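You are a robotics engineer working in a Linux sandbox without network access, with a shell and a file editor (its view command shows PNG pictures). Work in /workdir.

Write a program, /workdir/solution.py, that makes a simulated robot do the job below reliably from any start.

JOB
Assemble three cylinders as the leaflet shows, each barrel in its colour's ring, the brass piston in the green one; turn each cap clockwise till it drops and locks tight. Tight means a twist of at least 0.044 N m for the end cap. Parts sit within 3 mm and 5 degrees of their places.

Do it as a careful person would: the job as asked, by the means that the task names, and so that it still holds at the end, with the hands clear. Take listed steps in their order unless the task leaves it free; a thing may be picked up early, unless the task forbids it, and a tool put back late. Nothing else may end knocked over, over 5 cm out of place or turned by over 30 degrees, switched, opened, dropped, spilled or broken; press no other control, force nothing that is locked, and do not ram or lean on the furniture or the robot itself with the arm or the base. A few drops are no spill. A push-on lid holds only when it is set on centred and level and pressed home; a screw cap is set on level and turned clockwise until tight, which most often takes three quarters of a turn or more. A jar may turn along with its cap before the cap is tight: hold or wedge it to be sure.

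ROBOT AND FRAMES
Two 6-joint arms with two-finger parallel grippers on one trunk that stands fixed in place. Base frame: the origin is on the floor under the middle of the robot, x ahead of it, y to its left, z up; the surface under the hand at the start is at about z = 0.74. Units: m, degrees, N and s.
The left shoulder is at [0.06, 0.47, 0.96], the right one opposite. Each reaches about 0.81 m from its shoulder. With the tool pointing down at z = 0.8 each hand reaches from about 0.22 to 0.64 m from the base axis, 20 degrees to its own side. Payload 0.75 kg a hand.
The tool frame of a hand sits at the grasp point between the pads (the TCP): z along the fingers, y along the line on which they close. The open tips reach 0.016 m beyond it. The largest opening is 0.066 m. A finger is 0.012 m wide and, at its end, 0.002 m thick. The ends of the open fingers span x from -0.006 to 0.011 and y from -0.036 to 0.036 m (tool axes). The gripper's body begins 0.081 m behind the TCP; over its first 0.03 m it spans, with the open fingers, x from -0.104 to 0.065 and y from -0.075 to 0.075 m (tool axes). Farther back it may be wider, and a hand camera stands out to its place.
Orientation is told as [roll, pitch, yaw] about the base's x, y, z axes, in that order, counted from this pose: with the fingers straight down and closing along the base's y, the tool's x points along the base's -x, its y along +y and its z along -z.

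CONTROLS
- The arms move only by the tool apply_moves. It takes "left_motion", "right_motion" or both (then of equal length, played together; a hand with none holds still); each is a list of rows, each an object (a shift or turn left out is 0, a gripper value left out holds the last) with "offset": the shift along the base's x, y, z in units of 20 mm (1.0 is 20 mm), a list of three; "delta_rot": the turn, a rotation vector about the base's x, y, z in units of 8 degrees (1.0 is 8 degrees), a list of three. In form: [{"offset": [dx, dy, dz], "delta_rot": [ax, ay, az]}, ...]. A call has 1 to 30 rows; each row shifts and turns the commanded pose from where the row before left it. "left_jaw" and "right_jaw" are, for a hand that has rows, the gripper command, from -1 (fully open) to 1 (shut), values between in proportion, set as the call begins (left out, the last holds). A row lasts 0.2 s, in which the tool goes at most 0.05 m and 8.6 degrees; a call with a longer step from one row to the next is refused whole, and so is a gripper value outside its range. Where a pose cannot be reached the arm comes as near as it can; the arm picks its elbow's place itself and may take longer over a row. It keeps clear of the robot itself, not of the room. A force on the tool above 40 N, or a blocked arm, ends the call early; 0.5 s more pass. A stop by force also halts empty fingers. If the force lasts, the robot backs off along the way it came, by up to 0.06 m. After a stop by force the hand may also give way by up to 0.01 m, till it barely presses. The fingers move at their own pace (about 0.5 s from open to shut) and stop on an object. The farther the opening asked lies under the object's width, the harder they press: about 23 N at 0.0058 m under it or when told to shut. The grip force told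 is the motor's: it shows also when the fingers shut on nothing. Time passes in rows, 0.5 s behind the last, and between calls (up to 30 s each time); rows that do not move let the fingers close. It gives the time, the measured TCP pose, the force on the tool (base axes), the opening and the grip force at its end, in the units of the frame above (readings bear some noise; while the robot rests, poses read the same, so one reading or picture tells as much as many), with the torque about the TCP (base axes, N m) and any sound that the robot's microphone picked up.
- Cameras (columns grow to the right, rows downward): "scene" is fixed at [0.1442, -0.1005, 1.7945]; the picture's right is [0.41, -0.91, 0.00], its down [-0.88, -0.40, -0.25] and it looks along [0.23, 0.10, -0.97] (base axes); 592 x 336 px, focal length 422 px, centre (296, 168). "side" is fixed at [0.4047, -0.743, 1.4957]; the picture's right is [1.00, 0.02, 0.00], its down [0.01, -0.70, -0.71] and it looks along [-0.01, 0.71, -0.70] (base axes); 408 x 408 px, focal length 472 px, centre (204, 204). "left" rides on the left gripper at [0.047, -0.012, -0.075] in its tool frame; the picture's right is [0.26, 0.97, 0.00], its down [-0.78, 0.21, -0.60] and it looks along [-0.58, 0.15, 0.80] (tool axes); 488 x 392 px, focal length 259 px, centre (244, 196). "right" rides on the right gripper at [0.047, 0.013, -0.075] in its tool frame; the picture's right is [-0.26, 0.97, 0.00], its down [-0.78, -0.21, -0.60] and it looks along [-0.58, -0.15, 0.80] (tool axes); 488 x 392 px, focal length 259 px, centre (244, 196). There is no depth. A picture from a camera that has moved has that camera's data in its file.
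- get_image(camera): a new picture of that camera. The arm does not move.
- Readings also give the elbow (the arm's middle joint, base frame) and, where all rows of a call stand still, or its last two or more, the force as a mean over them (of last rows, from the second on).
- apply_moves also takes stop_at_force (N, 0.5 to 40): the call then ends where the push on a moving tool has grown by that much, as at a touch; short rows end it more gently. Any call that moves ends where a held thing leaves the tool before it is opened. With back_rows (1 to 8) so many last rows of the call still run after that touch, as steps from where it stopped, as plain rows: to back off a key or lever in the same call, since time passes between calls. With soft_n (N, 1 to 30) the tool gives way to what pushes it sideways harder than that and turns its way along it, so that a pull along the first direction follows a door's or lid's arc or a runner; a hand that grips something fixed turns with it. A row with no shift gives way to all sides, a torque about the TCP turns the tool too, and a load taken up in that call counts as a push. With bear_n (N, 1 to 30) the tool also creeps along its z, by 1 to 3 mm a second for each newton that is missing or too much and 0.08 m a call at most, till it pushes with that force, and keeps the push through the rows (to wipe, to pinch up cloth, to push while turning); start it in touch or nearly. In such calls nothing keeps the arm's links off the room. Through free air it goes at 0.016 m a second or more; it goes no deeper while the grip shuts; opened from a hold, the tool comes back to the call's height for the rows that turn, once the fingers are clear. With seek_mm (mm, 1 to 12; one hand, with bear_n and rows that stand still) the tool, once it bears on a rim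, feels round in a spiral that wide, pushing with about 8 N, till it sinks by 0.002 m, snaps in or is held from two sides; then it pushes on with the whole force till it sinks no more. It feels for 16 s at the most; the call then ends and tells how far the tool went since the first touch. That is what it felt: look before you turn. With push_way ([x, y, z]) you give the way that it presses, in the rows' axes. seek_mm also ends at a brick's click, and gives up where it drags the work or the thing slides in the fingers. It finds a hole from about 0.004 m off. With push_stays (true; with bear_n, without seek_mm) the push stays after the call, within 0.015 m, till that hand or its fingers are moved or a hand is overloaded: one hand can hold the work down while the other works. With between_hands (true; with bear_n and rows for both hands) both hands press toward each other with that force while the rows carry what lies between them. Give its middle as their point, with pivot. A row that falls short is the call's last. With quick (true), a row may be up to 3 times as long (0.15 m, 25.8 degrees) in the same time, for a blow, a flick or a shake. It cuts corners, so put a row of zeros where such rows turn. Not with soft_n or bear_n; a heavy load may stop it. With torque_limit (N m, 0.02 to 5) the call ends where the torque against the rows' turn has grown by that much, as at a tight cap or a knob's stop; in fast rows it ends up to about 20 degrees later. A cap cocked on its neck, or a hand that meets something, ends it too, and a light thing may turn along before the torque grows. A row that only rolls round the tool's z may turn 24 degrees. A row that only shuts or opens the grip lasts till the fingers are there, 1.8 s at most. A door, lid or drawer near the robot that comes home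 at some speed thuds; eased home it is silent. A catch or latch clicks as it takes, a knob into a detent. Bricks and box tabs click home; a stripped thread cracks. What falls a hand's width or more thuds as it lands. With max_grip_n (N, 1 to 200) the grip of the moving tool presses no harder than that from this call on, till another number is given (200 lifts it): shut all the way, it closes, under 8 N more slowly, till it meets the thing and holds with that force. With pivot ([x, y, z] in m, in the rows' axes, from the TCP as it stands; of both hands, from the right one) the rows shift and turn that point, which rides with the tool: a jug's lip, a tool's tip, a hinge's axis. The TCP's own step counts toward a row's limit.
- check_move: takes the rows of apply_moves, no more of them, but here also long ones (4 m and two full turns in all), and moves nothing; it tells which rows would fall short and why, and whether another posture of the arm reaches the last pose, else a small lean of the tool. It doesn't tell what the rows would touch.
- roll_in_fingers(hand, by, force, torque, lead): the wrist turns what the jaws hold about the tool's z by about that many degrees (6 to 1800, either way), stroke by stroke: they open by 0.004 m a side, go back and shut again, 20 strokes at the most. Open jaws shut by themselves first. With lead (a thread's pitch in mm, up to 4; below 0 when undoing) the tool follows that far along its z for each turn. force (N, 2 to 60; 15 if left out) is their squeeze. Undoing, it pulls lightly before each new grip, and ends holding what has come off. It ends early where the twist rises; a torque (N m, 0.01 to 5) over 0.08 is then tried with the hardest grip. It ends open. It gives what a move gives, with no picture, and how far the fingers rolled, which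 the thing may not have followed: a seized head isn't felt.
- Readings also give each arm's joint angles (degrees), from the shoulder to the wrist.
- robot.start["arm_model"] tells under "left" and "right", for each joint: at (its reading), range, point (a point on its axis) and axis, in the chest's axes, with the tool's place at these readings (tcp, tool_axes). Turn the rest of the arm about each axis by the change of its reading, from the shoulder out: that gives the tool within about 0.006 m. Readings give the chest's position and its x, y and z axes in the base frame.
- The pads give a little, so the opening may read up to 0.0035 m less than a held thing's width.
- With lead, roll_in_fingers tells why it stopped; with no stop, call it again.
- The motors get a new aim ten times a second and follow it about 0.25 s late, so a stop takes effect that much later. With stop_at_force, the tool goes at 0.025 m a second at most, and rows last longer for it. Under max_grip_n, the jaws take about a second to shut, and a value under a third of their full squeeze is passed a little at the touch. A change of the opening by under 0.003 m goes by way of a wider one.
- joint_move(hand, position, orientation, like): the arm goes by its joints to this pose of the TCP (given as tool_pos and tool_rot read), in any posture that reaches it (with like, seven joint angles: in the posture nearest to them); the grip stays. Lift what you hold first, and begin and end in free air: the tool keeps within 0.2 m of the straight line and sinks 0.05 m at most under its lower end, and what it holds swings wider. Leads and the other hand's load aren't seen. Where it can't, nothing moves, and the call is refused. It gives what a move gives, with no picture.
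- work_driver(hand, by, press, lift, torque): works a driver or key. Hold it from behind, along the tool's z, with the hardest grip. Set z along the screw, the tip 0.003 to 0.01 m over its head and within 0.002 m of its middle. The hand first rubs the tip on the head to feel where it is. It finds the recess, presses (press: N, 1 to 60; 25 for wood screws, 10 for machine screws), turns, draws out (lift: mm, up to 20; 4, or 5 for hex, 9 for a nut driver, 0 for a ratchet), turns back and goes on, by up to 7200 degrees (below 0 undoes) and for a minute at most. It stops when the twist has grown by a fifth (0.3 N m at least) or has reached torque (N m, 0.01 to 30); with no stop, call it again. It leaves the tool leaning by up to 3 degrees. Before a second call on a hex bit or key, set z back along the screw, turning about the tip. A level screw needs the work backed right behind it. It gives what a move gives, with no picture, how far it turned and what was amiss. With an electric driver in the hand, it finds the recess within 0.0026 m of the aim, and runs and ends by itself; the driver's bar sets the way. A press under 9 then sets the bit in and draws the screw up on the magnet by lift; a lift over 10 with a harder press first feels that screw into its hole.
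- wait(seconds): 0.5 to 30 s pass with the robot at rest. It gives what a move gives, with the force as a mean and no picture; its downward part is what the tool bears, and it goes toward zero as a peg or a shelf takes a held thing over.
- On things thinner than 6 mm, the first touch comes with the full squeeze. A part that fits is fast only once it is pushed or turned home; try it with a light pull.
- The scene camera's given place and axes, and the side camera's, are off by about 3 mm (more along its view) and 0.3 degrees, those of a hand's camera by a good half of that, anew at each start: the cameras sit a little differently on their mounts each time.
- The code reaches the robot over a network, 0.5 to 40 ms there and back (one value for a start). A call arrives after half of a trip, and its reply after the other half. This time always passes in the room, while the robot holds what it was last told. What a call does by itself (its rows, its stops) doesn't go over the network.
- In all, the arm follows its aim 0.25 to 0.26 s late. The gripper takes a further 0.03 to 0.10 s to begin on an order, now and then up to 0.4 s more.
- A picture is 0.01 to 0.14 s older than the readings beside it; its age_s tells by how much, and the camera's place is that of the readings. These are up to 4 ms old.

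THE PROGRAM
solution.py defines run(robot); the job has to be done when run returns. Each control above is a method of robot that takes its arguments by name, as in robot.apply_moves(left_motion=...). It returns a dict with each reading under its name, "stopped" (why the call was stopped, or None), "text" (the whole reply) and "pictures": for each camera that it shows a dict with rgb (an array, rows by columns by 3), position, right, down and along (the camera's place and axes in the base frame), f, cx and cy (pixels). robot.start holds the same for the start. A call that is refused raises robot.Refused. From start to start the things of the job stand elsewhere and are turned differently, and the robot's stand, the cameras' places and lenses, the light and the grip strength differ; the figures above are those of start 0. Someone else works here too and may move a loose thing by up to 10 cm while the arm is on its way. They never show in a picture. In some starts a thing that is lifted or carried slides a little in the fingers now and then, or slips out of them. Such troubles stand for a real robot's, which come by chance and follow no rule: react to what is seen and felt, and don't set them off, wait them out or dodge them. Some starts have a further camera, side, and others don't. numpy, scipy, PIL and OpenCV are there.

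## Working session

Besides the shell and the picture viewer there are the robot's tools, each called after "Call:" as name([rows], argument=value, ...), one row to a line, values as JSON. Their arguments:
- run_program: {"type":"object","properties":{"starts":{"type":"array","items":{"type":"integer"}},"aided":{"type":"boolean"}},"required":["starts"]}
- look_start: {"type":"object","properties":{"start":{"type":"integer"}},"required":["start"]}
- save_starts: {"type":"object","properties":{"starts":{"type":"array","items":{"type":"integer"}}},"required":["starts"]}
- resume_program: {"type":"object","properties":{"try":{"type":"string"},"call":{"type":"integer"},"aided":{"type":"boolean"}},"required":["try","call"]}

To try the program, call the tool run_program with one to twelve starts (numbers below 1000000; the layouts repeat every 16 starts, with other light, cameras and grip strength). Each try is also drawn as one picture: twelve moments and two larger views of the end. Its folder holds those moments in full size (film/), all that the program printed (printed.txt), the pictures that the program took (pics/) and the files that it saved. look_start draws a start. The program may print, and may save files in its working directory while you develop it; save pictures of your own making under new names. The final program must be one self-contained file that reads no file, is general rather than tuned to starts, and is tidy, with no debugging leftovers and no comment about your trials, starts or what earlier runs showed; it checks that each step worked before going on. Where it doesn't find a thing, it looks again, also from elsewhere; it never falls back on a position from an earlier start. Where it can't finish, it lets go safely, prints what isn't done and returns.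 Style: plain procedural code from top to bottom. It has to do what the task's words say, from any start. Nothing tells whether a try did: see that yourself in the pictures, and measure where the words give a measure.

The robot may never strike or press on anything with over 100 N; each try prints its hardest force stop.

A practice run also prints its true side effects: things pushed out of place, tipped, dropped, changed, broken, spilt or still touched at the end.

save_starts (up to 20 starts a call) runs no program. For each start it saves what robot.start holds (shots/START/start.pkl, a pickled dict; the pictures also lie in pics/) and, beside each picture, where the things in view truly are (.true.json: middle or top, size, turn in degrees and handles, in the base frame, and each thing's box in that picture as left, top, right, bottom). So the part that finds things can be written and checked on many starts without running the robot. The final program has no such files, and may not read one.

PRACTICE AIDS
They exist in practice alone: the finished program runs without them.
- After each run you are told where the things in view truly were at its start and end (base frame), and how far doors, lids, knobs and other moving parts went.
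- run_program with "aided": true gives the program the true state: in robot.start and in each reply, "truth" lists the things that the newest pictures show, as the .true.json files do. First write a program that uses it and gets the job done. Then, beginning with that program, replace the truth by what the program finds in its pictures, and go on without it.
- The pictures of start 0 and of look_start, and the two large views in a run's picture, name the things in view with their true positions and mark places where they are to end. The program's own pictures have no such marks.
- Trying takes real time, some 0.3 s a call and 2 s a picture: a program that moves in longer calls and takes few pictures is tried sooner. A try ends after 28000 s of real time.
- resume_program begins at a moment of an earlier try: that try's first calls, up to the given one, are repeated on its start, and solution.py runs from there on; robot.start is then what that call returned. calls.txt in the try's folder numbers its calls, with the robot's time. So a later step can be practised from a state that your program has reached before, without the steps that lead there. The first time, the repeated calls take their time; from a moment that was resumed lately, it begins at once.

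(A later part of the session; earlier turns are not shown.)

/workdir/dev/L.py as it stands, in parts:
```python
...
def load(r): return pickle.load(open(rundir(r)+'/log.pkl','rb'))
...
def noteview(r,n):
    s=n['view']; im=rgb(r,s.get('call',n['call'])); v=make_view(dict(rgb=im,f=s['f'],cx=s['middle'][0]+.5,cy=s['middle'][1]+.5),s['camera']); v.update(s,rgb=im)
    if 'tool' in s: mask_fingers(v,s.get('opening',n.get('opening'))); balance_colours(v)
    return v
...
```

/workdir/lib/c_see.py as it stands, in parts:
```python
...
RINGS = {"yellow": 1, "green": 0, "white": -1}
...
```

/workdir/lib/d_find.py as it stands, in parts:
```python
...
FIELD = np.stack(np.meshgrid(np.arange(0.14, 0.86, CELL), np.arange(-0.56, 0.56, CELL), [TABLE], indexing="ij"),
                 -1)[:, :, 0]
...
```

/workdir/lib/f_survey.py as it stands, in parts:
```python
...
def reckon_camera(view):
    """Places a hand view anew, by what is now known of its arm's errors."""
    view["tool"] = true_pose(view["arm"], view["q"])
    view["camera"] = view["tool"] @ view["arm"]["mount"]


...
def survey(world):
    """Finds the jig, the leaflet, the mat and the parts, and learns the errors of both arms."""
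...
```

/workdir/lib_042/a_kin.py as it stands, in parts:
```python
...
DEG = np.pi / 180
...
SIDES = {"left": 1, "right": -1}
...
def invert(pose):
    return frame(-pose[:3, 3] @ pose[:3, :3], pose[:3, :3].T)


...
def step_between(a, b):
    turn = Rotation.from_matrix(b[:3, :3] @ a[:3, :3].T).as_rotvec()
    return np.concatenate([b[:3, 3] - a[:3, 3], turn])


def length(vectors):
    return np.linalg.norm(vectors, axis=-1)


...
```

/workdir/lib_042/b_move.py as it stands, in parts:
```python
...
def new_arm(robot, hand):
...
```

```bash
cd /workdir && dev/e <<'EOF'
sub('d','yellow.max() < 0.15','yellow.max() < 0.3')
sub('f','''def sight_jig(world, view):''','''def is_believable(world, jig):
    """Whether the jig is seen no farther from its place than an arm's errors can explain."""
    shift, turn = length(step_between(world["jig"], jig).reshape(2, 3))
    return shift < 0.09 and turn < 20 * DEG


def sight_jig(world, view):''')
sub('f','''    if guess is None and arm["sightings"]:
        guess = world["jig"]
''','''    if guess is None or not is_believable(world, guess):
        guess = world["jig"] if arm["sightings"] else None
''')
sub('d','''    """The height at which a part would stand here."""''','''    """The height at which a part would stand here. Till all the stand's places are known, any cap is on one."""''')
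sub('d','''(on_stand if world["stand"] else kind == "cap")''','''(on_stand or (kind == "cap" and len(world["stand"]) < len(RINGS)))''')
EOF
cat > exp/x3.py <<'EOF'
def run(robot):
    world = {"robot": robot, "arms": [new_arm(robot, hand) for hand in SIDES], "jig": None, "leaflet": None,
             "mat": np.zeros(FIELD.shape[:2]), "stand": [], "loose": [], "fitted": [], "misses": [],
             "vain searches": 0}
    survey(world)
EOF
cat > dev/t64.py <<'EOF'
from L import *
# replays the survey's calibration on logged pictures
dbg=lambda *a:None
for d in sorted(sum([glob.glob('/workdir/runs/%s*'%a) for a in sys.argv[1:]],[])):
    r=d.split('/')[-1]; D=load(r); m=[n for n in D['notes'] if n['tag']=='mat'][0]
    w=dict(jig=m['jig'],fitted=[]); arms={}; V=[]
    for n in D['notes']:
        if n['tag']=='survey':
            v=noteview(r,n); h=D['log'][v['call']-1][1]['camera']
            a=arms.setdefault(h,dict(hand=h,errors=np.zeros(15),sightings=[],mount=invert(v['tool'])@v['camera']))
            v.update(arm=a,held=None,old=v['tool']); V.append(v)
    s=''.join('.' if sight_jig(w,v) is None else v['arm']['hand'][0] for v in V[:6]+V)
    for v in V: reckon_camera(v)
    print(r[9:],s,'%.1f'%max(length(step_between(v['old'],v['tool'])[:3])*1000 for v in V),end=' | ')
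EOF
cd dev && python3 t64.py 035 037 040 041 044
```

```text
    jig left 0.86 [-11.93  -5.24  -3.06  -1.74   1.51   0.83]
    jig left 0.96 [-1.38 -5.6   1.34 -0.51  0.95  0.05]
    jig right 0.87 [-7.22  0.2  -3.2  -1.14  1.58 -0.45]
    jig left 0.86 [ 0.6   0.04 -0.08 -0.53 -0.61 -0.03]
    jig left 0.96 [-0.91 -1.97 -0.7  -0.39  0.49  0.03]
    jig right 0.85 [-0.68 -3.45 -6.71  0.09 -0.43 -0.31]
    jig right 0.87 [-0.36 -0.93  2.76 -0.54 -0.42  0.24]
    jig right 0.87 [ 0.09 -3.99 -0.2   0.32  0.21 -0.44]
    jig right 0.86 [ 0.49  0.42  1.09  0.52  0.27 -0.14]
    jig right 0.77 [-1.14  0.47  0.99  0.43 -0.28  0.02]
    jig right 0.85 [-0.3   0.48  0.57  0.09 -0.07 -0.17]
    jig left 0.89 [ 1.7   0.03  1.67 -0.45  0.56  0.36]
    jig left 0.84 [-2.37 -0.89 -0.17 -0.14  0.34 -0.2 ]
    jig left 0.87 [ 0.06  0.13  1.89 -0.21 -0.15 -0.09]
    jig left 0.90 [ 0.44 -0.2   1.39 -0.04  0.12  0.15]
1 l.l..rl.lr.rrrrrllll 0.1 |     jig left 0.87 [  5.86  11.21 -14.01   2.94  -0.56  -0.94]
    jig left 0.59 [-10.89 -19.62 -16.4   -4.09   9.12   1.68]
    jig right 0.94 [  8.8  -27.25  -9.09  -3.33  -0.41   1.75]
    jig right 0.93 [ 4.6   5.06  2.26 -0.57 -0.23  0.2 ]
    jig left 0.85 [ 0.35 -0.71  0.51 -0.4  -0.23 -0.12]
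    jig left 0.93 [-0.   -4.41 -2.6   0.59  0.14 -0.04]
    jig right 0.94 [ 0.35 -0.56 -0.09  0.27 -0.03 -0.  ]
    jig right 0.93 [ 1.08 -0.92  2.27 -0.47 -0.52  0.19]
    jig right 0.87 [ 2.05 -2.39  1.38 -0.17 -0.37 -0.43]
    jig right 0.90 [ 0.4  -0.11  2.54  0.59  0.   -0.2 ]
    jig right 0.90 [-0.89 -0.4   1.04  0.22  0.04  0.14]
    jig right 0.92 [-0.43 -0.09  0.15 -0.01  0.28 -0.04]
    jig left 0.91 [ 3.15 -1.62  3.12 -0.45 -1.39  0.12]
    jig left 0.90 [-1.28 -0.05  0.9   0.07  0.55 -0.21]
    jig left 0.83 [ 0.06  0.5   1.09  0.24 -0.13  0.12]
    jig left 0.94 [ 0.53  0.49  0.43  0.51 -0.25  0.2 ]
12 l.lr.rl.lr.rrrrrllll 0.1 |     jig left 0.95 [22.05 10.76 -9.03  2.95 -2.84 -0.5 ]
    jig left 0.92 [-2.1  -2.42 -6.32  1.08 -0.27 -0.1 ]
    jig right 0.91 [-5.5  11.53 -2.53  2.86  1.37 -1.07]
    jig right 0.91 [1.25 7.41 7.9  0.36 0.61 0.18]
    jig left 0.95 [ 0.44  0.   -0.45 -0.66  0.3   0.  ]
    jig left 0.93 [-0.04  0.35 -0.44  0.26 -0.1  -0.  ]
    jig right 0.91 [ 0.81 -0.31 -0.18  0.27 -1.07 -0.06]
    jig right 0.91 [-0.22 -0.19  2.87 -0.19 -0.26  0.15]
    jig right 0.88 [ 0.52  0.59  3.    0.54 -0.53  0.11]
    jig right 0.89 [-1.4   0.23  1.62  0.49  0.54  0.14]
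    jig right 0.85 [-0.57 -0.39  0.86  0.    0.19 -0.15]
    jig right 0.89 [-0.5  -0.2   0.29 -0.27  0.19 -0.19]
    jig left 0.90 [ 1.78  1.68  1.08 -0.03 -0.14  0.41]
    jig left 0.93 [-1.4   0.62  0.87 -0.19  0.42  0.02]
    jig left 0.85 [-0.99  0.42  0.59 -0.24  0.16 -0.04]
    jig left 0.96 [-0.14 -0.06  0.84  0.13  0.07  0.09]
13 l.lr.rl.lr.rrrrrllll 8.7 |     jig left 0.96 [ -7.23 -11.38   2.76  -3.33   1.03   1.74]
    jig left 0.98 [-9.19 -1.89 -3.91  0.82  0.05  0.04]
    jig right 0.95 [ 10.   -15.57  -5.6   -3.63  -1.74   2.99]
    jig right 0.95 [ 4.29  6.09  5.94  0.27 -0.07  0.08]
    jig left 0.96 [ 0.75 -0.3  -0.2  -1.25 -0.23 -0.04]
    jig left 0.98 [-0.71 -0.41 -0.26  0.18 -0.23  0.03]
    jig right 0.96 [ 0.42 -0.89 -0.22 -0.19 -0.85 -0.  ]
    jig right 0.95 [ 0.5  -0.07  2.63 -0.21 -0.6   0.14]
    jig right 0.89 [ 1.56 -4.13  1.54 -0.1  -0.51 -0.03]
    jig right 0.91 [ 1.31 -0.33  2.17  0.28 -0.73 -0.29]
    jig right 0.93 [-0.36 -0.56  0.79  0.03 -0.58 -0.14]
    jig right 0.96 [ 0.31 -0.13  0.33 -0.03 -0.31 -0.11]
    jig left 0.90 [ 0.8   0.49  1.97 -0.15 -0.    0.4 ]
    jig left 0.93 [-2.41  0.01  0.52 -0.09  0.15 -0.21]
    jig left 0.93 [-1.38 -0.    0.75 -0.01  0.16  0.26]
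    jig left 0.96 [-0.42  0.09  1.17  0.1   0.5  -0.01]
6 l.lr.rl.lr.rrrrrllll 0.2 |     jig left 0.93 [10.16 -1.4  -6.91  0.16 -2.86 -1.58]
    jig left 0.99 [-3.65 -3.06 -0.49  0.58 -0.65  0.12]
    jig right 0.90 [ 8.33 -3.78 -3.58 -1.87 -1.59  2.85]
    jig right 0.95 [0.2  2.21 5.67 0.04 0.1  0.18]
    jig left 0.93 [ 0.75  0.33 -0.67 -0.76 -0.56 -0.1 ]
    jig left 0.99 [ 0.56 -0.23  1.32  0.22 -0.8   0.08]
    jig right 0.90 [ 0.32 -0.26 -0.44 -0.11 -0.81 -0.06]
    jig right 0.95 [-0.01 -0.69  2.62 -0.34 -0.38  0.21]
    jig right 0.90 [ 0.65 -0.74  0.53  0.6  -0.4  -0.09]
    jig right 0.89 [ 0.33  0.23  1.25  0.29 -0.22 -0.13]
    jig right 0.90 [-0.03  0.11  1.41  0.21 -0.71  0.05]
    jig right 0.93 [ 0.32  0.25  0.31 -0.06 -0.35 -0.09]
    jig left 0.90 [ 0.31  2.19  1.35  0.29 -0.46 -0.24]
    jig left 0.92 [-0.87  1.53  0.83  0.16 -0.43 -0.03]
    jig left 0.91 [ 0.01  0.51  1.27  0.05 -1.13  0.19]
    jig left 0.96 [ 0.48 -0.36  1.38  0.01 -0.45  0.09]
32 l.lr.rl.lr.rrrrrllll 0.0 |     jig left 0.83 [-7.29 -8.07 -2.34 -1.96  1.73  0.82]
    jig left 0.97 [-2.06 -5.52 -0.18 -0.22  0.73 -0.05]
    jig right 0.93 [-3.27  0.01 -4.89 -0.55  1.4  -0.58]
    jig left 0.83 [ 0.56  0.11 -0.12 -0.69 -0.36 -0.04]
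    jig left 0.97 [-1.14 -1.66 -0.95 -0.3   0.32 -0.03]
    jig right 0.82 [ 1.75 -5.63 -2.58 -0.14  0.05  0.03]
    jig right 0.93 [ 0.15  0.46  1.29 -0.07 -0.49  0.05]
    jig right 0.91 [ 1.95 -3.54  1.73  0.17  0.16 -0.46]
    jig right 0.91 [-0.59  0.11  1.44  0.46 -0.18 -0.06]
    jig right 0.95 [-0.45 -0.24  0.91  0.15 -0.09 -0.03]
    jig right 0.95 [-0.05  0.26  0.51  0.06  0.17 -0.03]
    jig left 0.90 [ 1.73  0.49  1.29 -0.45  0.48  0.39]
    jig left 0.85 [-2.81 -0.59 -0.12 -0.26  0.24 -0.3 ]
    jig left 0.90 [-0.08  0.9   1.65 -0.03  0.01  0.16]
    jig left 0.92 [-0.04 -0.06  0.98  0.1   0.29  0.11]
33 l.l..rl.lr.rrrrrllll 0.4 |     jig left 0.83 [15.94  9.1  -5.85  1.67 -3.26 -0.6 ]
    jig left 0.91 [-0.25 -5.46  0.66  0.49  0.48  0.01]
    jig right 0.90 [ 8.86 12.41 -1.92  1.17 -1.48 -1.85]
    jig right 0.91 [ 0.36  2.22  0.79 -0.82 -0.25  0.22]
    jig left 0.83 [ 0.68  0.04 -0.17 -0.56 -1.28 -0.08]
    jig left 0.91 [-0.15  0.11  1.08  0.25  0.08 -0.03]
    jig right 0.90 [ 0.49  0.14 -0.5   0.54 -0.53 -0.02]
    jig right 0.92 [ 0.24 -1.53  2.01 -0.54 -0.38  0.18]
    jig right 0.90 [ 0.47 -0.35  2.14  0.32 -0.22  0.3 ]
    jig right 0.90 [-0.56  0.15  1.51  0.28  0.25  0.08]
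    jig right 0.84 [-0.53 -0.57  1.63  0.07 -0.2  -0.03]
    jig right 0.89 [ 0.13  0.2   1.06 -0.19 -0.12 -0.17]
    jig left 0.90 [ 0.67  2.79  1.23 -0.18 -0.69  0.09]
    jig left 0.93 [ 1.28  0.19  2.39 -0.25  0.05  0.21]
    jig left 0.82 [-0.48 -0.05  1.08 -0.3  -0.35 -0.16]
    jig left 0.93 [ 0.31 -0.45  0.65 -0.09 -0.24  0.1 ]
34 l.lr.rl.lr.rrrrrllll 0.1 |     jig left 0.96 [-12.01 -16.7    3.63  -3.26   2.63   1.75]
    jig left 1.00 [-5.1  -4.88 -0.19  0.16  0.18  0.01]
    jig right 0.91 [-10.03  13.92  -3.55   2.16   0.98  -2.06]
    jig right 0.88 [-0.42 -3.27  5.34 -0.36 -0.57  0.12]
    jig left 0.96 [ 0.83 -0.03 -0.51 -0.59 -0.04  0.04]
    jig left 1.00 [-0.85 -1.46 -0.21  0.04 -0.11  0.04]
    jig right 0.91 [ 0.21  0.14 -0.35 -0.05 -0.3  -0.04]
    jig right 0.89 [ 1.45 -2.51  4.53 -0.51 -0.59  0.19]
    jig right 0.85 [-0.43  1.6   1.98  0.94 -0.93  0.4 ]
    jig right 0.83 [-0.85  0.93  1.3   0.35  0.36  0.11]
    jig right 0.81 [-0.13 -0.03  1.43  0.11 -0.32 -0.08]
    jig right 0.88 [ 0.03  0.08  0.61 -0.12 -0.3  -0.16]
    jig left 0.88 [-0.48 -0.78  1.75 -0.21 -0.39  0.11]
    jig left 0.92 [-1.22  0.52  0.82  0.02  0.36 -0.09]
    jig left 0.90 [-0.65  0.59  0.83 -0.04 -0.13 -0.09]
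    jig left 0.95 [ 0.55 -0.47  1.05  0.28 -0.05  0.13]
35 l.lr.rl.lr.rrrrrllll 0.0 |     jig left 0.73 [14.04  1.87 -5.93  1.27 -1.79 -0.6 ]
    jig left 0.94 [-1.7  -4.54  1.6   0.31  0.19  0.05]
    jig right 0.88 [29.76 12.75 -0.43  0.93 -5.33  1.91]
    jig right 0.92 [ 1.98  1.89  2.33 -0.84 -0.68  0.21]
    jig left 0.74 [ 0.69  0.3  -0.24 -0.4  -0.65 -0.07]
    jig left 0.94 [ 0.1  -0.02  1.43  0.15 -0.24 -0.02]
    jig right 0.89 [ 0.48  0.02 -1.18  0.72 -1.06  0.05]
    jig right 0.92 [ 1.02 -1.78  3.08 -0.55 -0.73  0.16]
    jig right 0.89 [-0.49 -2.32  0.85 -0.19 -0.16  0.6 ]
    jig right 0.90 [ 0.89 -0.31  2.47  0.33 -0.53 -0.18]
    jig right 0.86 [-0.21 -0.77  1.04  0.11 -0.7  -0.06]
    jig right 0.93 [ 0.37  0.2   1.45 -0.09 -0.23 -0.12]
    jig left 0.89 [ 2.08  3.48  0.46 -0.05 -0.45  0.32]
    jig left 0.93 [ 0.89  0.44  1.64 -0.21 -0.29  0.22]
    jig left 0.87 [ 0.13  0.52  0.54 -0.07 -0.45 -0.03]
    jig left 0.96 [ 1.05 -0.44  0.73  0.05 -0.38  0.07]
36 l.lr.rl.lr.rrrrrllll 0.0 |     jig left 0.93 [  5.74  15.18 -11.77   3.73  -1.56  -2.41]
    jig left 0.92 [ 0.   -2.48  2.77  0.21 -0.37  0.06]
    jig right 0.86 [-11.67   6.97  -1.82   1.64   1.34  -3.41]
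    jig right 0.91 [-1.31 -1.49  1.69 -1.18 -0.63  0.23]
    jig left 0.93 [ 0.52  0.55 -0.2   0.02 -0.28 -0.07]
    jig left 0.92 [ 1.06  0.19  2.15  0.22 -0.59 -0.  ]
    jig right 0.87 [ 0.43  0.28 -0.43  0.55 -0.23 -0.  ]
    jig right 0.91 [ 1.61 -2.88  3.61 -0.82 -0.72  0.23]
    jig right 0.88 [ 1.29 -0.71  1.81 -0.06 -0.31 -0.41]
    jig right 0.89 [-0.23  0.75  2.34  0.52  0.25  0.03]
    jig right 0.86 [-1.12 -0.36  1.42  0.34  0.17  0.23]
    jig right 0.92 [-0.49  0.07  0.7  -0.02  0.4  -0.03]
    jig left 0.89 [ 1.93  1.5   1.62  0.01 -1.03 -0.2 ]
    jig left 0.93 [ 1.4   0.33  2.22 -0.05 -0.2   0.18]
    jig left 0.91 [ 0.54  0.49  0.93 -0.04 -0.94 -0.02]
    jig left 0.96 [ 0.74 -0.4   0.92  0.11 -0.59  0.15]
37 l.lr.rl.lr.rrrrrllll 0.0 |     jig left 0.92 [-4.8  -8.22  1.49 -3.36  0.31  0.58]
    jig left 0.98 [-4.09 -8.94  1.1   0.05  1.22  0.11]
    jig right 0.95 [ 14.55 -13.45  -5.83  -3.76  -1.58   2.19]
    jig right 0.94 [ 1.    3.03  6.97 -0.15  0.04  0.17]
    jig left 0.92 [ 0.81 -0.13 -0.17 -1.32 -1.09 -0.06]
    jig left 0.98 [-0.89 -1.92 -0.42 -0.04  0.37  0.09]
    jig right 0.96 [ 0.42 -0.36 -0.52 -0.13 -0.63 -0.04]
    jig right 0.93 [ 0.38 -1.14  3.59 -0.54 -0.58  0.25]
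    jig right 0.92 [ 0.36 -3.98  1.13  0.19 -0.33 -0.01]
    jig right 0.88 [ 1.78  0.01  2.16  0.44 -0.13 -0.36]
    jig right 0.84 [-0.64 -0.08  1.25  0.48 -0.68  0.26]
    jig right 0.90 [ 0.31  0.59 -0.21  0.02 -0.44 -0.16]
    jig left 0.88 [ 1.21 -1.95  2.76 -0.43 -0.33  0.18]
    jig left 0.91 [-2.24 -0.11  0.27  0.23  0.95 -0.2 ]
    jig left 0.92 [1.32 0.77 0.8  0.43 0.38 0.59]
    jig left 0.92 [ 0.46 -0.02  1.09  0.18 -0.4   0.11]
38 l.lr.rl.lr.rrrrrllll 0.0 |     jig left 0.87 [-19.63 -15.09  10.94  -3.54   5.38   1.09]
    jig right 0.90 [-8.39 -9.73 -2.94 -0.59  3.18  0.9 ]
    jig right 0.87 [-2.57  3.37 -1.26  0.71 -1.13  0.14]
    jig left 0.87 [-0.29 -0.27 -0.26 -0.36  0.89 -0.01]
    jig right 0.89 [-0.37 -0.62  0.15 -0.17  0.66 -0.06]
    jig right 0.88 [ 0.15  0.92 -0.23  0.6  -1.19  0.14]
    jig right 0.88 [-0.6   0.45  1.96  0.27 -0.76  0.34]
    jig right 0.90 [-3.16  0.7   0.43  0.05  0.34  0.35]
    jig right 0.92 [-0.68 -0.95  0.3  -0.2  -0.18 -0.09]
    jig right 0.95 [ 0.19 -0.86  0.18 -0.46 -0.22 -0.13]
    jig left 0.88 [-0.25 -5.22  8.44 -0.46 -1.2  -0.03]
    jig left 0.91 [-1.7  -0.35  1.56 -0.35  0.27 -0.07]
    jig left 0.90 [-0.82 -0.11  1.61  0.02  0.18 -0.17]
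    jig left 0.94 [-0.55 -0.38  0.74  0.15 -0.1   0.05]
39 l..rr.l..rr.rrrrllll 0.1 |     jig left 0.96 [ 8.95 -3.13 -1.15 -0.4  -2.84 -1.9 ]
    jig left 0.95 [-1.74 -0.18 -2.59  0.66 -0.7  -0.1 ]
    jig right 0.93 [-4.76 18.23 -3.25  2.04 -0.17  1.74]
    jig right 0.92 [-4.79  3.23  7.22  0.42  0.35 -0.03]
    jig left 0.96 [ 0.38  0.07 -0.44 -0.46 -0.15 -0.02]
    jig left 0.95 [ 0.25  0.51  0.77  0.23 -0.46 -0.05]
    jig right 0.93 [ 1.09 -0.21 -0.24  0.1  -1.15 -0.  ]
    jig right 0.92 [-0.32  0.08  3.13 -0.1  -0.46  0.08]
    jig right 0.88 [-1.24 -0.92  1.65  0.35 -0.45  0.55]
    jig right 0.89 [ 0.55 -0.8   1.84  0.19 -0.18 -0.13]
    jig right 0.90 [ 0.24 -0.77  1.29 -0.22 -0.74 -0.1 ]
    jig right 0.89 [ 0.65  0.06  0.71 -0.15 -0.49 -0.14]
    jig left 0.88 [-0.01  1.15  1.5  -0.17 -0.22 -0.18]
    jig left 0.92 [-0.43  0.62  0.87 -0.12  0.06  0.02]
    jig left 0.88 [-0.83  0.82  0.48  0.1  -0.39  0.19]
    jig left 0.96 [ 0.68 -0.18  1.4   0.11 -0.24  0.18]
40 l.lr.rl.lr.rrrrrllll 0.6 |     jig left 0.82 [16.37  9.32 -7.77  1.87 -3.07 -4.37]
    jig left 0.62 [ -4.9   -6.31 -11.21  -0.64   3.57   0.29]
    jig right 0.90 [-0.57  6.09 -4.09  0.48 -0.15 -0.75]
    jig right 0.93 [-2.2   2.3   1.43 -0.24  0.06  0.03]
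    jig left 0.81 [ 0.44 -0.65  0.52 -0.69 -0.49 -0.11]
    jig left 0.86 [-1.27 -1.82 -3.03  0.3   0.61  0.11]
    jig right 0.90 [ 0.56 -0.06 -0.12  0.28 -0.44 -0.  ]
    jig right 0.94 [-0.09 -0.27  1.46 -0.19 -0.22  0.06]
    jig right 0.90 [ 0.87 -2.4   1.39  0.33 -0.28 -0.03]
    jig right 0.90 [-0.32  0.17  1.69  0.44  0.05 -0.05]
    jig right 0.90 [-1.   -0.08  1.16  0.08 -0.14  0.04]
    jig right 0.93 [-0.12  0.02  0.53 -0.19  0.05 -0.14]
    jig left 0.89 [ 0.22  0.48  0.75 -0.08 -0.58  0.29]
    jig left 0.93 [-1.06  0.27  0.96 -0.08  0.17  0.04]
    jig left 0.84 [-1.03  0.79  0.34 -0.04 -0.09 -0.1 ]
    jig left 0.95 [ 0.16 -0.36  1.05  0.21 -0.16  0.14]
41 l.lr.rl.lr.rrrrrllll 0.4 |     jig left 0.91 [ -5.22 -10.02  -2.77  -2.    -0.25  -0.06]
    jig left 0.58 [ -3.28 -10.62   1.97   2.11   5.    -0.18]
    jig right 0.90 [-9.45 -8.18 -9.04 -0.84  0.54 -1.22]
    jig right 0.90 [ 1.26 10.16 11.41  0.67  1.23 -0.  ]
    jig left 0.91 [ 0.85 -2.28 -0.56 -2.11 -1.67 -0.16]
    jig left 0.57 [-1.6   2.6  -0.21  1.72  3.47 -0.18]
    jig right 0.90 [ 1.18 -0.64 -0.28  0.12 -1.83 -0.03]
    jig right 0.91 [-0.43  0.08  3.86 -0.19 -0.15  0.15]
    jig right 0.87 [ 2.94 -3.45  1.75 -0.13 -0.38 -0.36]
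    jig right 0.86 [ 0.8   0.54  2.05  0.31  0.15 -0.1 ]
    jig right 0.83 [-0.55 -0.35  1.25  0.14 -0.39  0.1 ]
    jig right 0.86 [ 0.19  0.44  0.45 -0.09 -0.18 -0.18]
    jig left 0.37 [-6.65  6.17 -8.33 -0.64  4.44  0.05]
    jig left 0.91 [ 3.93 10.99  2.08 -2.08 -0.38  1.33]
    jig left 0.57 [-3.08  6.59  0.04 -1.14  0.73 -0.23]
    jig left 0.94 [ 4.13 -0.51 -0.67 -0.29 -0.98  0.8 ]
42 l.lr.rl.lr.rrrrr.lll 8.9 |     jig left 0.93 [ 13.99   0.88 -10.6    1.76  -0.6    1.14]
    jig right 0.83 [-0.31  2.84 -4.75  1.62  1.53 -1.01]
    jig right 0.53 [ 0.28  6.48  3.67 -3.46  1.88  0.57]
    jig left 0.93 [ 0.15  0.1  -0.05  0.05  0.01  0.02]
    jig right 0.82 [ 0.02  0.15 -0.24  0.34  0.01  0.05]
    jig right 0.54 [-0.15  6.96  2.87 -3.6   2.25  0.5 ]
    jig right 0.88 [ 5.67 -1.67  1.06 -0.02  0.62 -0.81]
    jig right 0.88 [0.39 0.6  1.94 0.04 0.39 0.05]
    jig right 0.83 [ 0.01 -0.87  1.64  0.29 -0.45  0.25]
    jig right 0.86 [-0.18  0.07  1.31  0.02  0.18 -0.02]
    jig left 0.89 [ 3.01  6.05 -2.44 -0.22 -0.06  0.14]
    jig left 0.93 [ 1.23  1.65  1.45  0.14 -0.3   0.11]
    jig left 0.91 [-0.82  1.96 -0.2   0.15 -0.52  0.11]
    jig left 0.96 [ 1.34 -0.12  0.86  0.24 -0.62  0.08]
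43 ..lr....lr..rrrrllll 0.1 |     jig left 0.85 [  3.02  16.29 -12.34   2.69  -0.75  -1.22]
    jig left 0.93 [-1.79 -8.2  -3.82  0.63  0.97  0.19]
    jig right 0.93 [  2.57 -21.77  -9.76  -3.43  -0.05   1.33]
    jig right 0.93 [ 0.64  2.54  1.75 -0.33 -0.38  0.18]
    jig left 0.86 [ 0.6   0.07 -0.35 -0.82 -0.11 -0.06]
    jig left 0.63 [ -4.43 -10.2  -11.5   -2.67   6.47   1.21]
< truncated lines 257-384 >
... jig right 0.91 [ 0.41 -1.32  2.03 -0.41 -0.57  0.09]
    jig right 0.89 [-0.93 -1.63  1.28 -0.04 -0.04  0.58]
    jig right 0.92 [ 0.82 -0.32  2.01  0.2  -0.33 -0.11]
    jig right 0.92 [-0.82 -0.49  0.85  0.04 -0.83 -0.  ]
    jig right 0.94 [ 0.5  -0.12  1.66 -0.06 -0.4  -0.09]
    jig left 0.90 [ 2.27  2.22  2.45 -0.13 -1.21  0.14]
    jig left 0.91 [-0.48  0.2   1.62 -0.28 -0.04 -0.1 ]
    jig left 0.85 [-0.96  0.69  0.83  0.14 -0.06  0.11]
    jig left 0.95 [ 0.13  0.2   0.01  0.43 -0.16  0.14]
52 l.lr.rl.lr.rrrrrllll 0.0 |     jig left 0.93 [ 12.83  19.63 -11.81   3.43  -1.52  -2.38]
    jig left 0.93 [ 2.45 -4.34  2.39  0.3  -0.5  -0.06]
    jig right 0.86 [-5.66 11.43 -2.82  1.86  1.9  -3.61]
    jig right 0.88 [-0.75 -0.93  2.18 -1.62 -0.69  0.36]
    jig left 0.93 [ 0.52  0.78 -0.19 -0.1  -0.12 -0.03]
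    jig left 0.93 [ 1.14  0.19  2.17  0.27 -0.69 -0.08]
    jig right 0.86 [ 0.49  0.33 -0.51  0.74  0.16  0.01]
    jig right 0.88 [ 2.13 -3.63  4.24 -1.14 -0.81  0.31]
    jig right 0.87 [ 0.86  0.9   2.04  0.12 -0.63 -0.34]
    jig right 0.87 [-0.47  1.52  2.05  0.33  0.35  0.08]
    jig right 0.81 [-1.22  0.35  2.13  0.42  0.05  0.4 ]
    jig right 0.89 [-0.18  0.23  0.77 -0.14  0.23 -0.15]
    jig left 0.88 [ 3.01  1.82  2.47  0.26 -1.05 -0.01]
    jig left 0.92 [ 1.37  0.82  2.18 -0.09  0.02  0.3 ]
    jig left 0.92 [ 0.42  0.59  0.47  0.14 -0.62  0.07]
    jig left 0.96 [ 0.72  0.29  0.32  0.29 -0.36  0.16]
53 l.lr.rl.lr.rrrrrllll 0.0 |     jig left 0.94 [-7.72 -9.43  1.91 -2.93  1.23  1.12]
    jig left 0.97 [-6.   -4.78 -2.46  0.33  0.3   0.03]
    jig right 0.95 [ 10.7  -12.65  -6.29  -3.23  -2.02   2.57]
    jig right 0.92 [1.66 4.92 7.58 0.07 0.19 0.18]
    jig left 0.95 [ 0.7  -0.02 -0.13 -1.   -0.3  -0.02]
    jig left 0.97 [-0.9  -1.37 -0.71 -0.04 -0.04  0.03]
    jig right 0.95 [ 0.54 -0.55 -0.39 -0.08 -1.08 -0.02]
    jig right 0.92 [ 0.16 -0.64  3.39 -0.41 -0.52  0.25]
    jig right 0.90 [ 3.6  -4.16  2.57 -0.13 -1.09 -0.03]
    jig right 0.89 [-0.12 -0.11  2.01  0.31 -0.08 -0.07]
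    jig right 0.84 [-0.97 -0.82  0.36 -0.14 -0.2  -0.09]
    jig right 0.90 [-0.35 -0.65 -0.23 -0.5  -0.2  -0.25]
    jig left 0.88 [-0.21 -1.17  2.22 -0.58  0.27  0.16]
    jig left 0.94 [-2.76  0.46 -0.2   0.05  0.51 -0.22]
    jig left 0.89 [-0.35  0.4   1.56  0.21 -0.27  0.28]
    jig left 0.94 [ 0.41 -0.16  1.18  0.15 -0.08  0.11]
54 l.lr.rl.lr.rrrrrllll 0.0 |     jig left 0.86 [-16.44 -13.28  10.69  -3.26   5.27   1.55]
    jig right 0.90 [ -5.15 -10.01  -3.66  -0.91   2.69   1.24]
    jig right 0.81 [ 0.44  3.86 -0.26  1.34 -1.27  0.  ]
    jig left 0.87 [-0.26 -0.22 -0.19 -0.31  0.83 -0.01]
    jig right 0.90 [-0.36 -1.16  0.16 -0.36  0.5   0.01]
    jig right 0.81 [ 0.65  1.38 -0.22  1.02 -1.48  0.08]
    jig right 0.88 [-0.78 -1.86  1.57  0.13 -0.56  0.12]
    jig right 0.90 [-1.04  0.89  0.84  0.07  0.19  0.17]
    jig right 0.90 [-0.65 -1.02  0.21  0.04 -0.33  0.  ]
    jig right 0.91 [-0.09 -0.27  0.4  -0.34 -0.14 -0.14]
    jig left 0.86 [-0.22 -4.57  7.73 -0.31 -0.93  0.12]
    jig left 0.92 [-0.87 -0.7   2.05 -0.38  0.09  0.04]
    jig left 0.90 [-0.65 -0.1   1.45 -0.12 -0.01 -0.16]
    jig left 0.95 [-0.38 -0.63  0.86 -0.12 -0.02  0.1 ]
55 l..rr.l..rr.rrrrllll 0.0 |     jig left 0.96 [ 15.09 -10.38  -1.21  -0.56  -3.03  -1.53]
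    jig left 0.95 [-4.26 -0.47 -3.55  0.57 -0.27 -0.07]
    jig right 0.91 [ 0.19 12.07 -2.6   2.    0.02  1.9 ]
    jig right 0.93 [-2.02  4.49  7.39  0.43 -0.02  0.01]
    jig left 0.96 [ 0.54 -0.15 -0.33 -0.53 -0.16 -0.01]
    jig left 0.95 [-0.47 -0.19 -0.26  0.08 -0.14 -0.01]
    jig right 0.91 [ 0.96 -0.5  -0.25  0.06 -0.88  0.01]
    jig right 0.93 [ 0.23  0.11  3.21 -0.09 -0.65  0.08]
    jig right 0.90 [-1.9  -1.27  1.42  0.48 -0.34  0.64]
    jig right 0.91 [ 0.59 -1.19  1.81  0.28 -0.15 -0.12]
    jig right 0.90 [-0.02 -0.33  0.88 -0.16 -0.61 -0.16]
    jig right 0.91 [ 0.48 -0.2   0.56 -0.28 -0.38 -0.17]
    jig left 0.90 [ 0.44  2.75  0.55  0.17 -0.54  0.14]
    jig left 0.93 [-0.26  0.36  1.45 -0.28  0.06  0.12]
    jig left 0.81 [-0.82  0.7   0.48 -0.13 -0.25  0.03]
    jig left 0.94 [-0.04 -0.28  1.25  0.16 -0.19  0.05]
56 l.lr.rl.lr.rrrrrllll 0.0 |     jig left 0.97 [16.42 13.16 -7.61  2.49 -2.87 -4.05]
    jig left 0.59 [ -2.88  -6.57 -10.82  -3.54   5.08   1.14]
    jig right 0.93 [ 0.4   7.97 -4.29  0.22 -0.1  -0.57]
    jig right 0.93 [-2.67  1.68  3.47 -0.32  0.29  0.12]
    jig left 0.96 [-0.19 -0.49  1.15  0.41 -0.18 -0.14]
    jig left 0.96 [-0.17 -5.15 -4.34  1.01 -0.44 -0.08]
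    jig right 0.93 [ 0.58  0.11 -0.16  0.28 -0.55 -0.03]
    jig right 0.93 [-0.24 -1.11  2.33 -0.36 -0.17  0.15]
    jig right 0.91 [-1.08 -0.82  1.64  0.65  0.01  0.18]
    jig right 0.90 [-0.19  0.15  1.59  0.5  -0.02 -0.08]
    jig right 0.89 [-0.39  0.03  1.33  0.14 -0.48 -0.08]
    jig right 0.91 [ 0.1   0.04  0.9  -0.06 -0.24 -0.16]
    jig left 0.89 [-0.26 -2.59  3.51 -0.42 -0.04 -0.13]
    jig left 0.93 [-1.62 -0.76  1.44  0.14  0.26 -0.22]
    jig left 0.89 [-0.77  0.37  1.19 -0.18 -0.36 -0.14]
    jig left 0.95 [ 0.17 -0.14  0.94  0.12 -0.07  0.1 ]
57 l.lr.rl.lr.rrrrrllll 0.0 |     jig left 0.83 [-11.54  -6.    -2.52  -2.68   0.11  -0.33]
    jig left 0.92 [-2.4  -8.52  7.06 -0.8   0.93  0.22]
    jig right 0.91 [-10.17  12.96   3.03   0.36   1.97  -0.99]
    jig left 0.82 [ 1.01  0.3  -0.36 -0.46 -2.01 -0.08]
    jig left 0.92 [-0.43 -1.67  1.71 -0.23 -0.09  0.11]
    jig right 0.88 [ 2.78 -3.26 -4.51  0.03 -0.99 -0.02]
    jig right 0.91 [ 0.14 -0.02  2.63 -0.16 -0.43  0.06]
    jig right 0.88 [ 2.65 -4.14  1.84  0.01 -0.13 -0.49]
    jig right 0.88 [ 0.63  0.5   1.8   0.41  0.02 -0.12]
    jig right 0.84 [-0.69 -0.06  1.    0.13 -0.25  0.02]
    jig right 0.89 [-0.21  0.63  0.56 -0.    0.02 -0.11]
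    jig left 0.88 [-0.16  0.4   1.32  0.01 -1.68 -0.33]
    jig left 0.89 [ 0.38  1.52  1.24  0.15 -0.21 -0.05]
    jig left 0.81 [-0.12  1.77  0.55  0.45 -0.62  0.06]
    jig left 0.92 [ 1.18  0.16  1.02  0.51 -0.81  0.1 ]
58 l.l..rl.lr.rrrrrllll 0.6 |     jig left 0.90 [11.04  3.78 -9.82  1.88 -0.54  1.04]
    jig right 0.84 [-4.5   5.89 -4.25  1.91  1.76 -0.99]
    jig right 0.54 [-2.21  5.16  2.83 -3.2   2.97  0.12]
    jig left 0.91 [ 0.14  0.14  0.06  0.09 -0.03  0.02]
    jig right 0.84 [ 0.    0.15 -0.18  0.36 -0.    0.05]
    jig right 0.56 [-2.66  6.41  1.51 -3.19  3.82 -0.11]
    jig right 0.88 [ -3.07 -14.08  -9.91   0.45   0.76   0.38]
    jig right 0.89 [ 0.47 -4.41  0.41  1.15 -0.91 -0.14]
    jig right 0.79 [-0.86 -2.2  -0.13  0.6  -0.84  0.09]
    jig right 0.87 [ 0.08 -0.28  0.73  0.13 -0.51 -0.26]
    jig left 0.90 [ 0.46  5.24 -4.02 -0.36 -0.33 -0.02]
    jig left 0.93 [1.64 1.8  1.19 0.26 0.08 0.19]
    jig left 0.91 [-0.16  1.49 -0.06  0.04 -0.69  0.13]
    jig left 0.93 [ 1.08 -0.23  0.83  0.17 -0.79  0.09]
59 ..lr....lr.rrrrrllll 0.0 |     jig left 0.91 [  3.37  19.16 -13.81   3.11  -0.59  -1.06]
    jig left 0.95 [-2.18 -7.8  -3.14  0.33  0.88  0.36]
    jig right 0.94 [  2.71 -19.43 -10.11  -3.3    0.08   1.49]
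    jig right 0.94 [ 1.71  2.98  2.6  -0.55 -0.38  0.18]
    jig left 0.91 [ 0.6   0.12 -0.31 -0.64 -0.06 -0.09]
    jig left 0.59 [ -4.38 -10.43 -11.64  -3.32   7.32   1.5 ]
    jig right 0.94 [ 0.41 -0.51 -0.17  0.18  0.1  -0.01]
    jig right 0.94 [ 1.12 -1.03  2.59 -0.42 -0.6   0.18]
    jig right 0.87 [ 3.88 -1.25  2.89  0.03 -0.73 -0.19]
    jig right 0.90 [-0.38 -0.44  1.88  0.4   0.05  0.03]
    jig right 0.88 [ 0.26 -0.53  0.97 -0.16 -0.18 -0.29]
    jig right 0.94 [ 0.28 -0.41 -0.17 -0.28  0.12 -0.21]
    jig left 0.90 [ 0.06 -0.89  1.64 -0.29 -0.85  0.05]
    jig left 0.91 [-0.65 -0.51  1.41 -0.12  0.04 -0.17]
    jig left 0.91 [-0.05  0.67  0.84  0.03 -0.27  0.05]
    jig left 0.96 [ 0.22 -0.1   0.68  0.21  0.    0.07]
60 l.lr.rl.lr.rrrrrllll 0.0 |     jig left 0.95 [12.05 11.65 -9.45  3.19 -2.55 -0.8 ]
    jig left 0.97 [-1.25 -1.14 -6.97  1.23 -0.54 -0.13]
    jig right 0.87 [-14.3   10.01  -2.72   2.59   0.5   -1.51]
    jig right 0.88 [-2.48  6.64  7.8   0.89  0.79  0.01]
    jig left 0.95 [ 0.28 -0.12 -0.26 -0.62  0.41 -0.01]
    jig left 0.97 [ 0.12  0.52 -0.94  0.34 -0.15 -0.01]
    jig right 0.88 [ 1.09 -0.41 -0.2   0.09 -1.66 -0.11]
    jig right 0.88 [-0.98  1.17  2.26  0.17 -0.03  0.1 ]
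    jig right 0.86 [ 1.67 -0.51  2.48  0.35 -0.66 -0.1 ]
    jig right 0.87 [-0.97  0.34  1.89  0.33  0.45  0.09]
    jig right 0.80 [-0.32 -0.45  1.61  0.17  0.09  0.02]
    jig right 0.87 [ 0.25  0.01  0.19 -0.19  0.08 -0.15]
    jig left 0.88 [-0.24  0.39  0.78 -0.31  0.09  0.23]
    jig left 0.93 [-1.33 -0.06  1.01 -0.25  0.3   0.02]
    jig left 0.89 [-0.38  0.48  0.76 -0.32 -0.21 -0.12]
    jig left 0.96 [ 0.22 -0.78  1.02 -0.09 -0.04  0.11]
61 l.lr.rl.lr.rrrrrllll 0.0 |     jig left 0.92 [-3.65  0.02 -4.48 -0.08  0.82 -1.52]
    jig left 0.93 [-3.64 -1.11  2.35 -0.06  0.21 -0.  ]
    jig right 0.85 [-3.63  9.96 -3.03  1.23  0.52 -2.91]
    jig right 0.92 [ 1.87  0.62  4.05 -0.7  -0.2   0.42]
    jig left 0.92 [ 0.46  0.03 -0.11 -0.14 -0.06 -0.01]
    jig left 0.93 [-0.18  0.    0.97  0.07 -0.14 -0.04]
    jig right 0.85 [ 0.32  0.06 -0.4   0.31 -0.59 -0.11]
    jig right 0.92 [ 0.81 -2.64  3.4  -0.68 -0.49  0.38]
    jig right 0.90 [ 0.34 -1.1   0.98  0.11 -0.51 -0.09]
    jig right 0.90 [ 0.98  0.24  2.52  0.48 -0.28 -0.2 ]
    jig right 0.90 [-0.48 -0.39  1.53  0.2  -0.18  0.01]
    jig right 0.93 [-0.01  0.19  0.73 -0.05 -0.04 -0.09]
    jig left 0.90 [ 1.09 -2.49  2.71 -0.77 -0.75  0.1 ]
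    jig left 0.92 [-0.27 -0.69  1.77 -0.24  0.24 -0.06]
    jig left 0.93 [ 0.41 -0.04  1.27 -0.1  -0.41  0.02]
    jig left 0.96 [ 0.17 -0.    0.37  0.04 -0.21  0.12]
62 l.lr.rl.lr.rrrrrllll 0.1 |     jig left 0.94 [ -3.88 -21.35  10.56  -4.9    1.17   0.03]
    jig left 0.98 [-5.93 -4.81 -1.72  0.24  0.66  0.05]
    jig right 0.94 [-3.76 -4.47 -6.81 -0.95  0.3  -4.03]
    jig right 0.91 [ 2.83  4.49  4.19 -0.03  0.08  0.06]
    jig left 0.94 [ 0.6  -0.34  0.03 -1.15 -0.36 -0.07]
    jig left 0.97 [-1.1  -1.29 -1.01 -0.02  0.21  0.04]
    jig right 0.94 [ 0.42 -0.35 -0.17 -0.03 -0.72 -0.04]
    jig right 0.92 [ 0.29 -0.28  2.31 -0.27 -0.29  0.11]
    jig right 0.87 [ 0.17 -1.77  1.62  0.15 -0.45 -0.15]
    jig right 0.91 [ 1.62  0.14  2.14  0.48 -0.18 -0.24]
    jig right 0.89 [-0.4  -0.02  0.85  0.25 -0.57  0.06]
    jig right 0.92 [-0.27  0.34  0.47  0.09 -0.11 -0.04]
    jig left 0.89 [-0.43 -1.84  2.22 -0.53  0.13  0.13]
    jig left 0.94 [-2.86 -0.12 -0.36 -0.05  0.7  -0.18]
    jig left 0.82 [-1.23 -0.38  0.73  0.17  0.09  0.22]
    jig left 0.96 [-0.33  0.19  1.09  0.22  0.14  0.05]
63 l.lr.rl.lr.rrrrrllll 0.0 |     jig left 0.94 [12.16 -9.08 -5.64 -0.13 -3.15 -1.48]
    jig left 0.97 [-5.   -3.3  -0.62  0.52 -0.45  0.16]
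    jig right 0.96 [ 8.63 -9.4  -4.37 -1.76 -1.09  2.99]
    jig right 0.93 [ 2.05  1.09  6.11 -0.16 -0.19  0.17]
    jig left 0.94 [ 0.88  0.24 -0.77 -0.79 -0.57 -0.08]
    jig left 0.97 [ 0.31 -0.7   1.01  0.12 -0.66  0.11]
    jig right 0.96 [ 0.15 -0.13 -0.48 -0.07 -0.55 -0.  ]
    jig right 0.93 [ 0.65 -1.44  3.26 -0.52 -0.55  0.2 ]
    jig right 0.89 [ 0.69  0.72  1.75  0.61 -0.88  0.17]
    jig right 0.92 [-1.05 -0.05  1.01  0.27 -0.02  0.04]
    jig right 0.85 [ 0.26 -0.29  1.   -0.16 -0.62 -0.26]
    jig right 0.91 [ 0.74 -0.57  0.22 -0.27 -0.54 -0.3 ]
    jig left 0.90 [ 1.91  3.58  0.55  0.6  -0.65 -0.02]
    jig left 0.95 [-1.49  1.11  0.43  0.16 -0.31 -0.03]
    jig left 0.86 [-0.86  0.55  0.46  0.08 -0.54  0.21]
    jig left 0.96 [-0.46  0.24  1.36  0.23 -0.21  0.03]
64 l.lr.rl.lr.rrrrrllll 0.0 |     jig left 0.87 [-5.77 -7.43 -2.72 -2.97  0.65  0.93]
    jig left 0.97 [-3.23 -8.14  2.18 -0.4   1.17  0.08]
    jig right 0.80 [ -2.81 -10.19  -7.27  -1.21   1.57  -0.46]
    jig right 0.86 [ 1.38  6.5   3.33 -0.34  0.57  0.11]
    jig left 0.87 [ 0.92 -0.03 -0.61 -1.32 -1.25 -0.13]
    jig left 0.97 [-1.15 -2.18 -0.29 -0.36  0.42  0.02]
    jig right 0.80 [ 0.2  -0.4  -0.07  0.48 -0.14 -0.03]
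    jig right 0.86 [-0.48 -0.66  1.89 -0.41 -0.26  0.13]
    jig right 0.89 [ 0.67 -1.3   1.    0.61 -0.4  -0.19]
    jig right 0.88 [-1.06  0.26  0.54  0.29  0.16 -0.06]
    jig right 0.84 [-0.18 -0.33  0.79  0.15 -0.26 -0.22]
    jig right 0.91 [ 0.21  0.13  0.67 -0.03 -0.18 -0.14]
    jig left 0.87 [ 2.7   0.88  1.66 -0.25  0.16  0.58]
    jig left 0.84 [-3.62 -1.06 -0.16 -0.17  0.38 -0.36]
    jig left 0.86 [-0.66  1.21  0.81  0.15  0.64  0.06]
    jig left 0.90 [-0.64  0.16  0.89  0.3   0.6  -0.03]
65 l.lr.rl.lr.rrrrrllll 0.0 |     jig left 0.82 [-14.28 -15.8    5.33  -3.18   2.28   2.22]
    jig left 0.99 [-3.98 -2.91  0.36  0.07 -0.05  0.12]
    jig right 0.97 [-13.69  14.65  -2.98   2.28   0.88  -1.92]
    jig right 0.91 [-1.22  0.05  2.88  0.02 -0.21 -0.05]
    jig left 0.83 [ 0.6   0.03 -0.5  -0.47 -0.17  0.02]
    jig left 0.99 [-0.25 -0.97  0.33  0.01 -0.26  0.1 ]
    jig right 0.97 [ 0.41  0.01 -0.2   0.02 -0.46 -0.01]
    jig right 0.91 [ 0.36 -0.21  1.8  -0.12 -0.32  0.01]
    jig right 0.88 [-0.31  1.46  2.27  0.82 -0.34  0.33]
    jig right 0.94 [-0.61  0.72  1.3   0.44  0.12  0.06]
    jig right 0.90 [-0.48  0.15  1.28  0.08 -0.22  0.07]
    jig right 0.94 [-0.47 -0.18  0.16 -0.11  0.07  0.01]
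    jig left 0.88 [ 0.92  0.96  0.23  0.14 -0.37  0.29]
    jig left 0.92 [-1.16  0.15  0.77 -0.11  0.19 -0.02]
    jig left 0.88 [-1.07  0.23  0.51 -0.04 -0.01 -0.19]
    jig left 0.95 [-0.15 -0.2   0.7   0.26  0.1   0.1 ]
67 l.lr.rl.lr.rrrrrllll 0.0 |     jig left 0.90 [-14.9  -12.87  10.89  -3.4    5.74   1.65]
    jig right 0.87 [ -0.46 -10.92  -3.79  -1.1    2.6    1.44]
    jig right 0.84 [ 1.63  2.88 -1.    1.33 -1.5   0.07]
    jig left 0.90 [-0.31 -0.23 -0.22 -0.29  0.93 -0.02]
    jig right 0.88 [-0.54 -1.18  0.2  -0.37  0.64 -0.01]
    jig right 0.84 [ 0.76  1.38 -0.39  1.12 -1.7   0.11]
    jig right 0.86 [-1.69 -3.02  0.77 -0.06 -0.24 -0.16]
    jig right 0.85 [ 0.86  1.14  1.35  0.1  -0.3  -0.11]
    jig right 0.85 [-0.33 -1.42  0.06  0.09 -0.53  0.16]
    jig right 0.93 [-0.42  0.13  0.4  -0.11 -0.08 -0.02]
    jig left 0.88 [-0.58 -7.4   9.78 -0.63 -1.07 -0.2 ]
    jig left 0.92 [-1.43 -0.1   1.7  -0.27  0.08 -0.09]
    jig left 0.93 [-0.06 -0.35  1.33  0.16 -0.31 -0.09]
    jig left 0.95 [ 0.14 -0.41  0.67  0.05 -0.22  0.14]
71 l..rr.l..rr.rrrrllll 0.0 |     jig left 0.87 [ 18.44  11.47 -11.7    3.52  -1.77  -2.33]
    jig left 0.93 [ 2.44 -6.57  5.76 -0.17  0.04  0.08]
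    jig right 0.85 [ 1.1   3.66 -2.56  1.4   1.42 -3.66]
    jig right 0.91 [ 1.83  1.93  3.85 -0.53 -0.3   0.42]
    jig left 0.88 [ 0.74  0.84 -0.22  0.06 -0.51 -0.07]
    jig left 0.93 [ 0.84 -0.3   2.47  0.14 -0.54 -0.03]
    jig right 0.85 [ 0.4  -0.17 -0.34  0.33 -0.28 -0.1 ]
    jig right 0.91 [ 0.8  -1.94  2.99 -0.58 -0.55  0.38]
    jig left 0.88 [ 4.78  1.27  2.67  0.09 -0.97 -0.23]
    jig left 0.91 [ 0.79  0.8   1.47  0.11 -0.42 -0.02]
    jig left 0.94 [ 1.09  0.43  0.91  0.18 -0.82  0.13]
    jig left 0.96 [ 1.    0.22  0.61  0.36 -0.52  0.21]
11013 l.lr.rl.lr.rllll 614.2 | 
```

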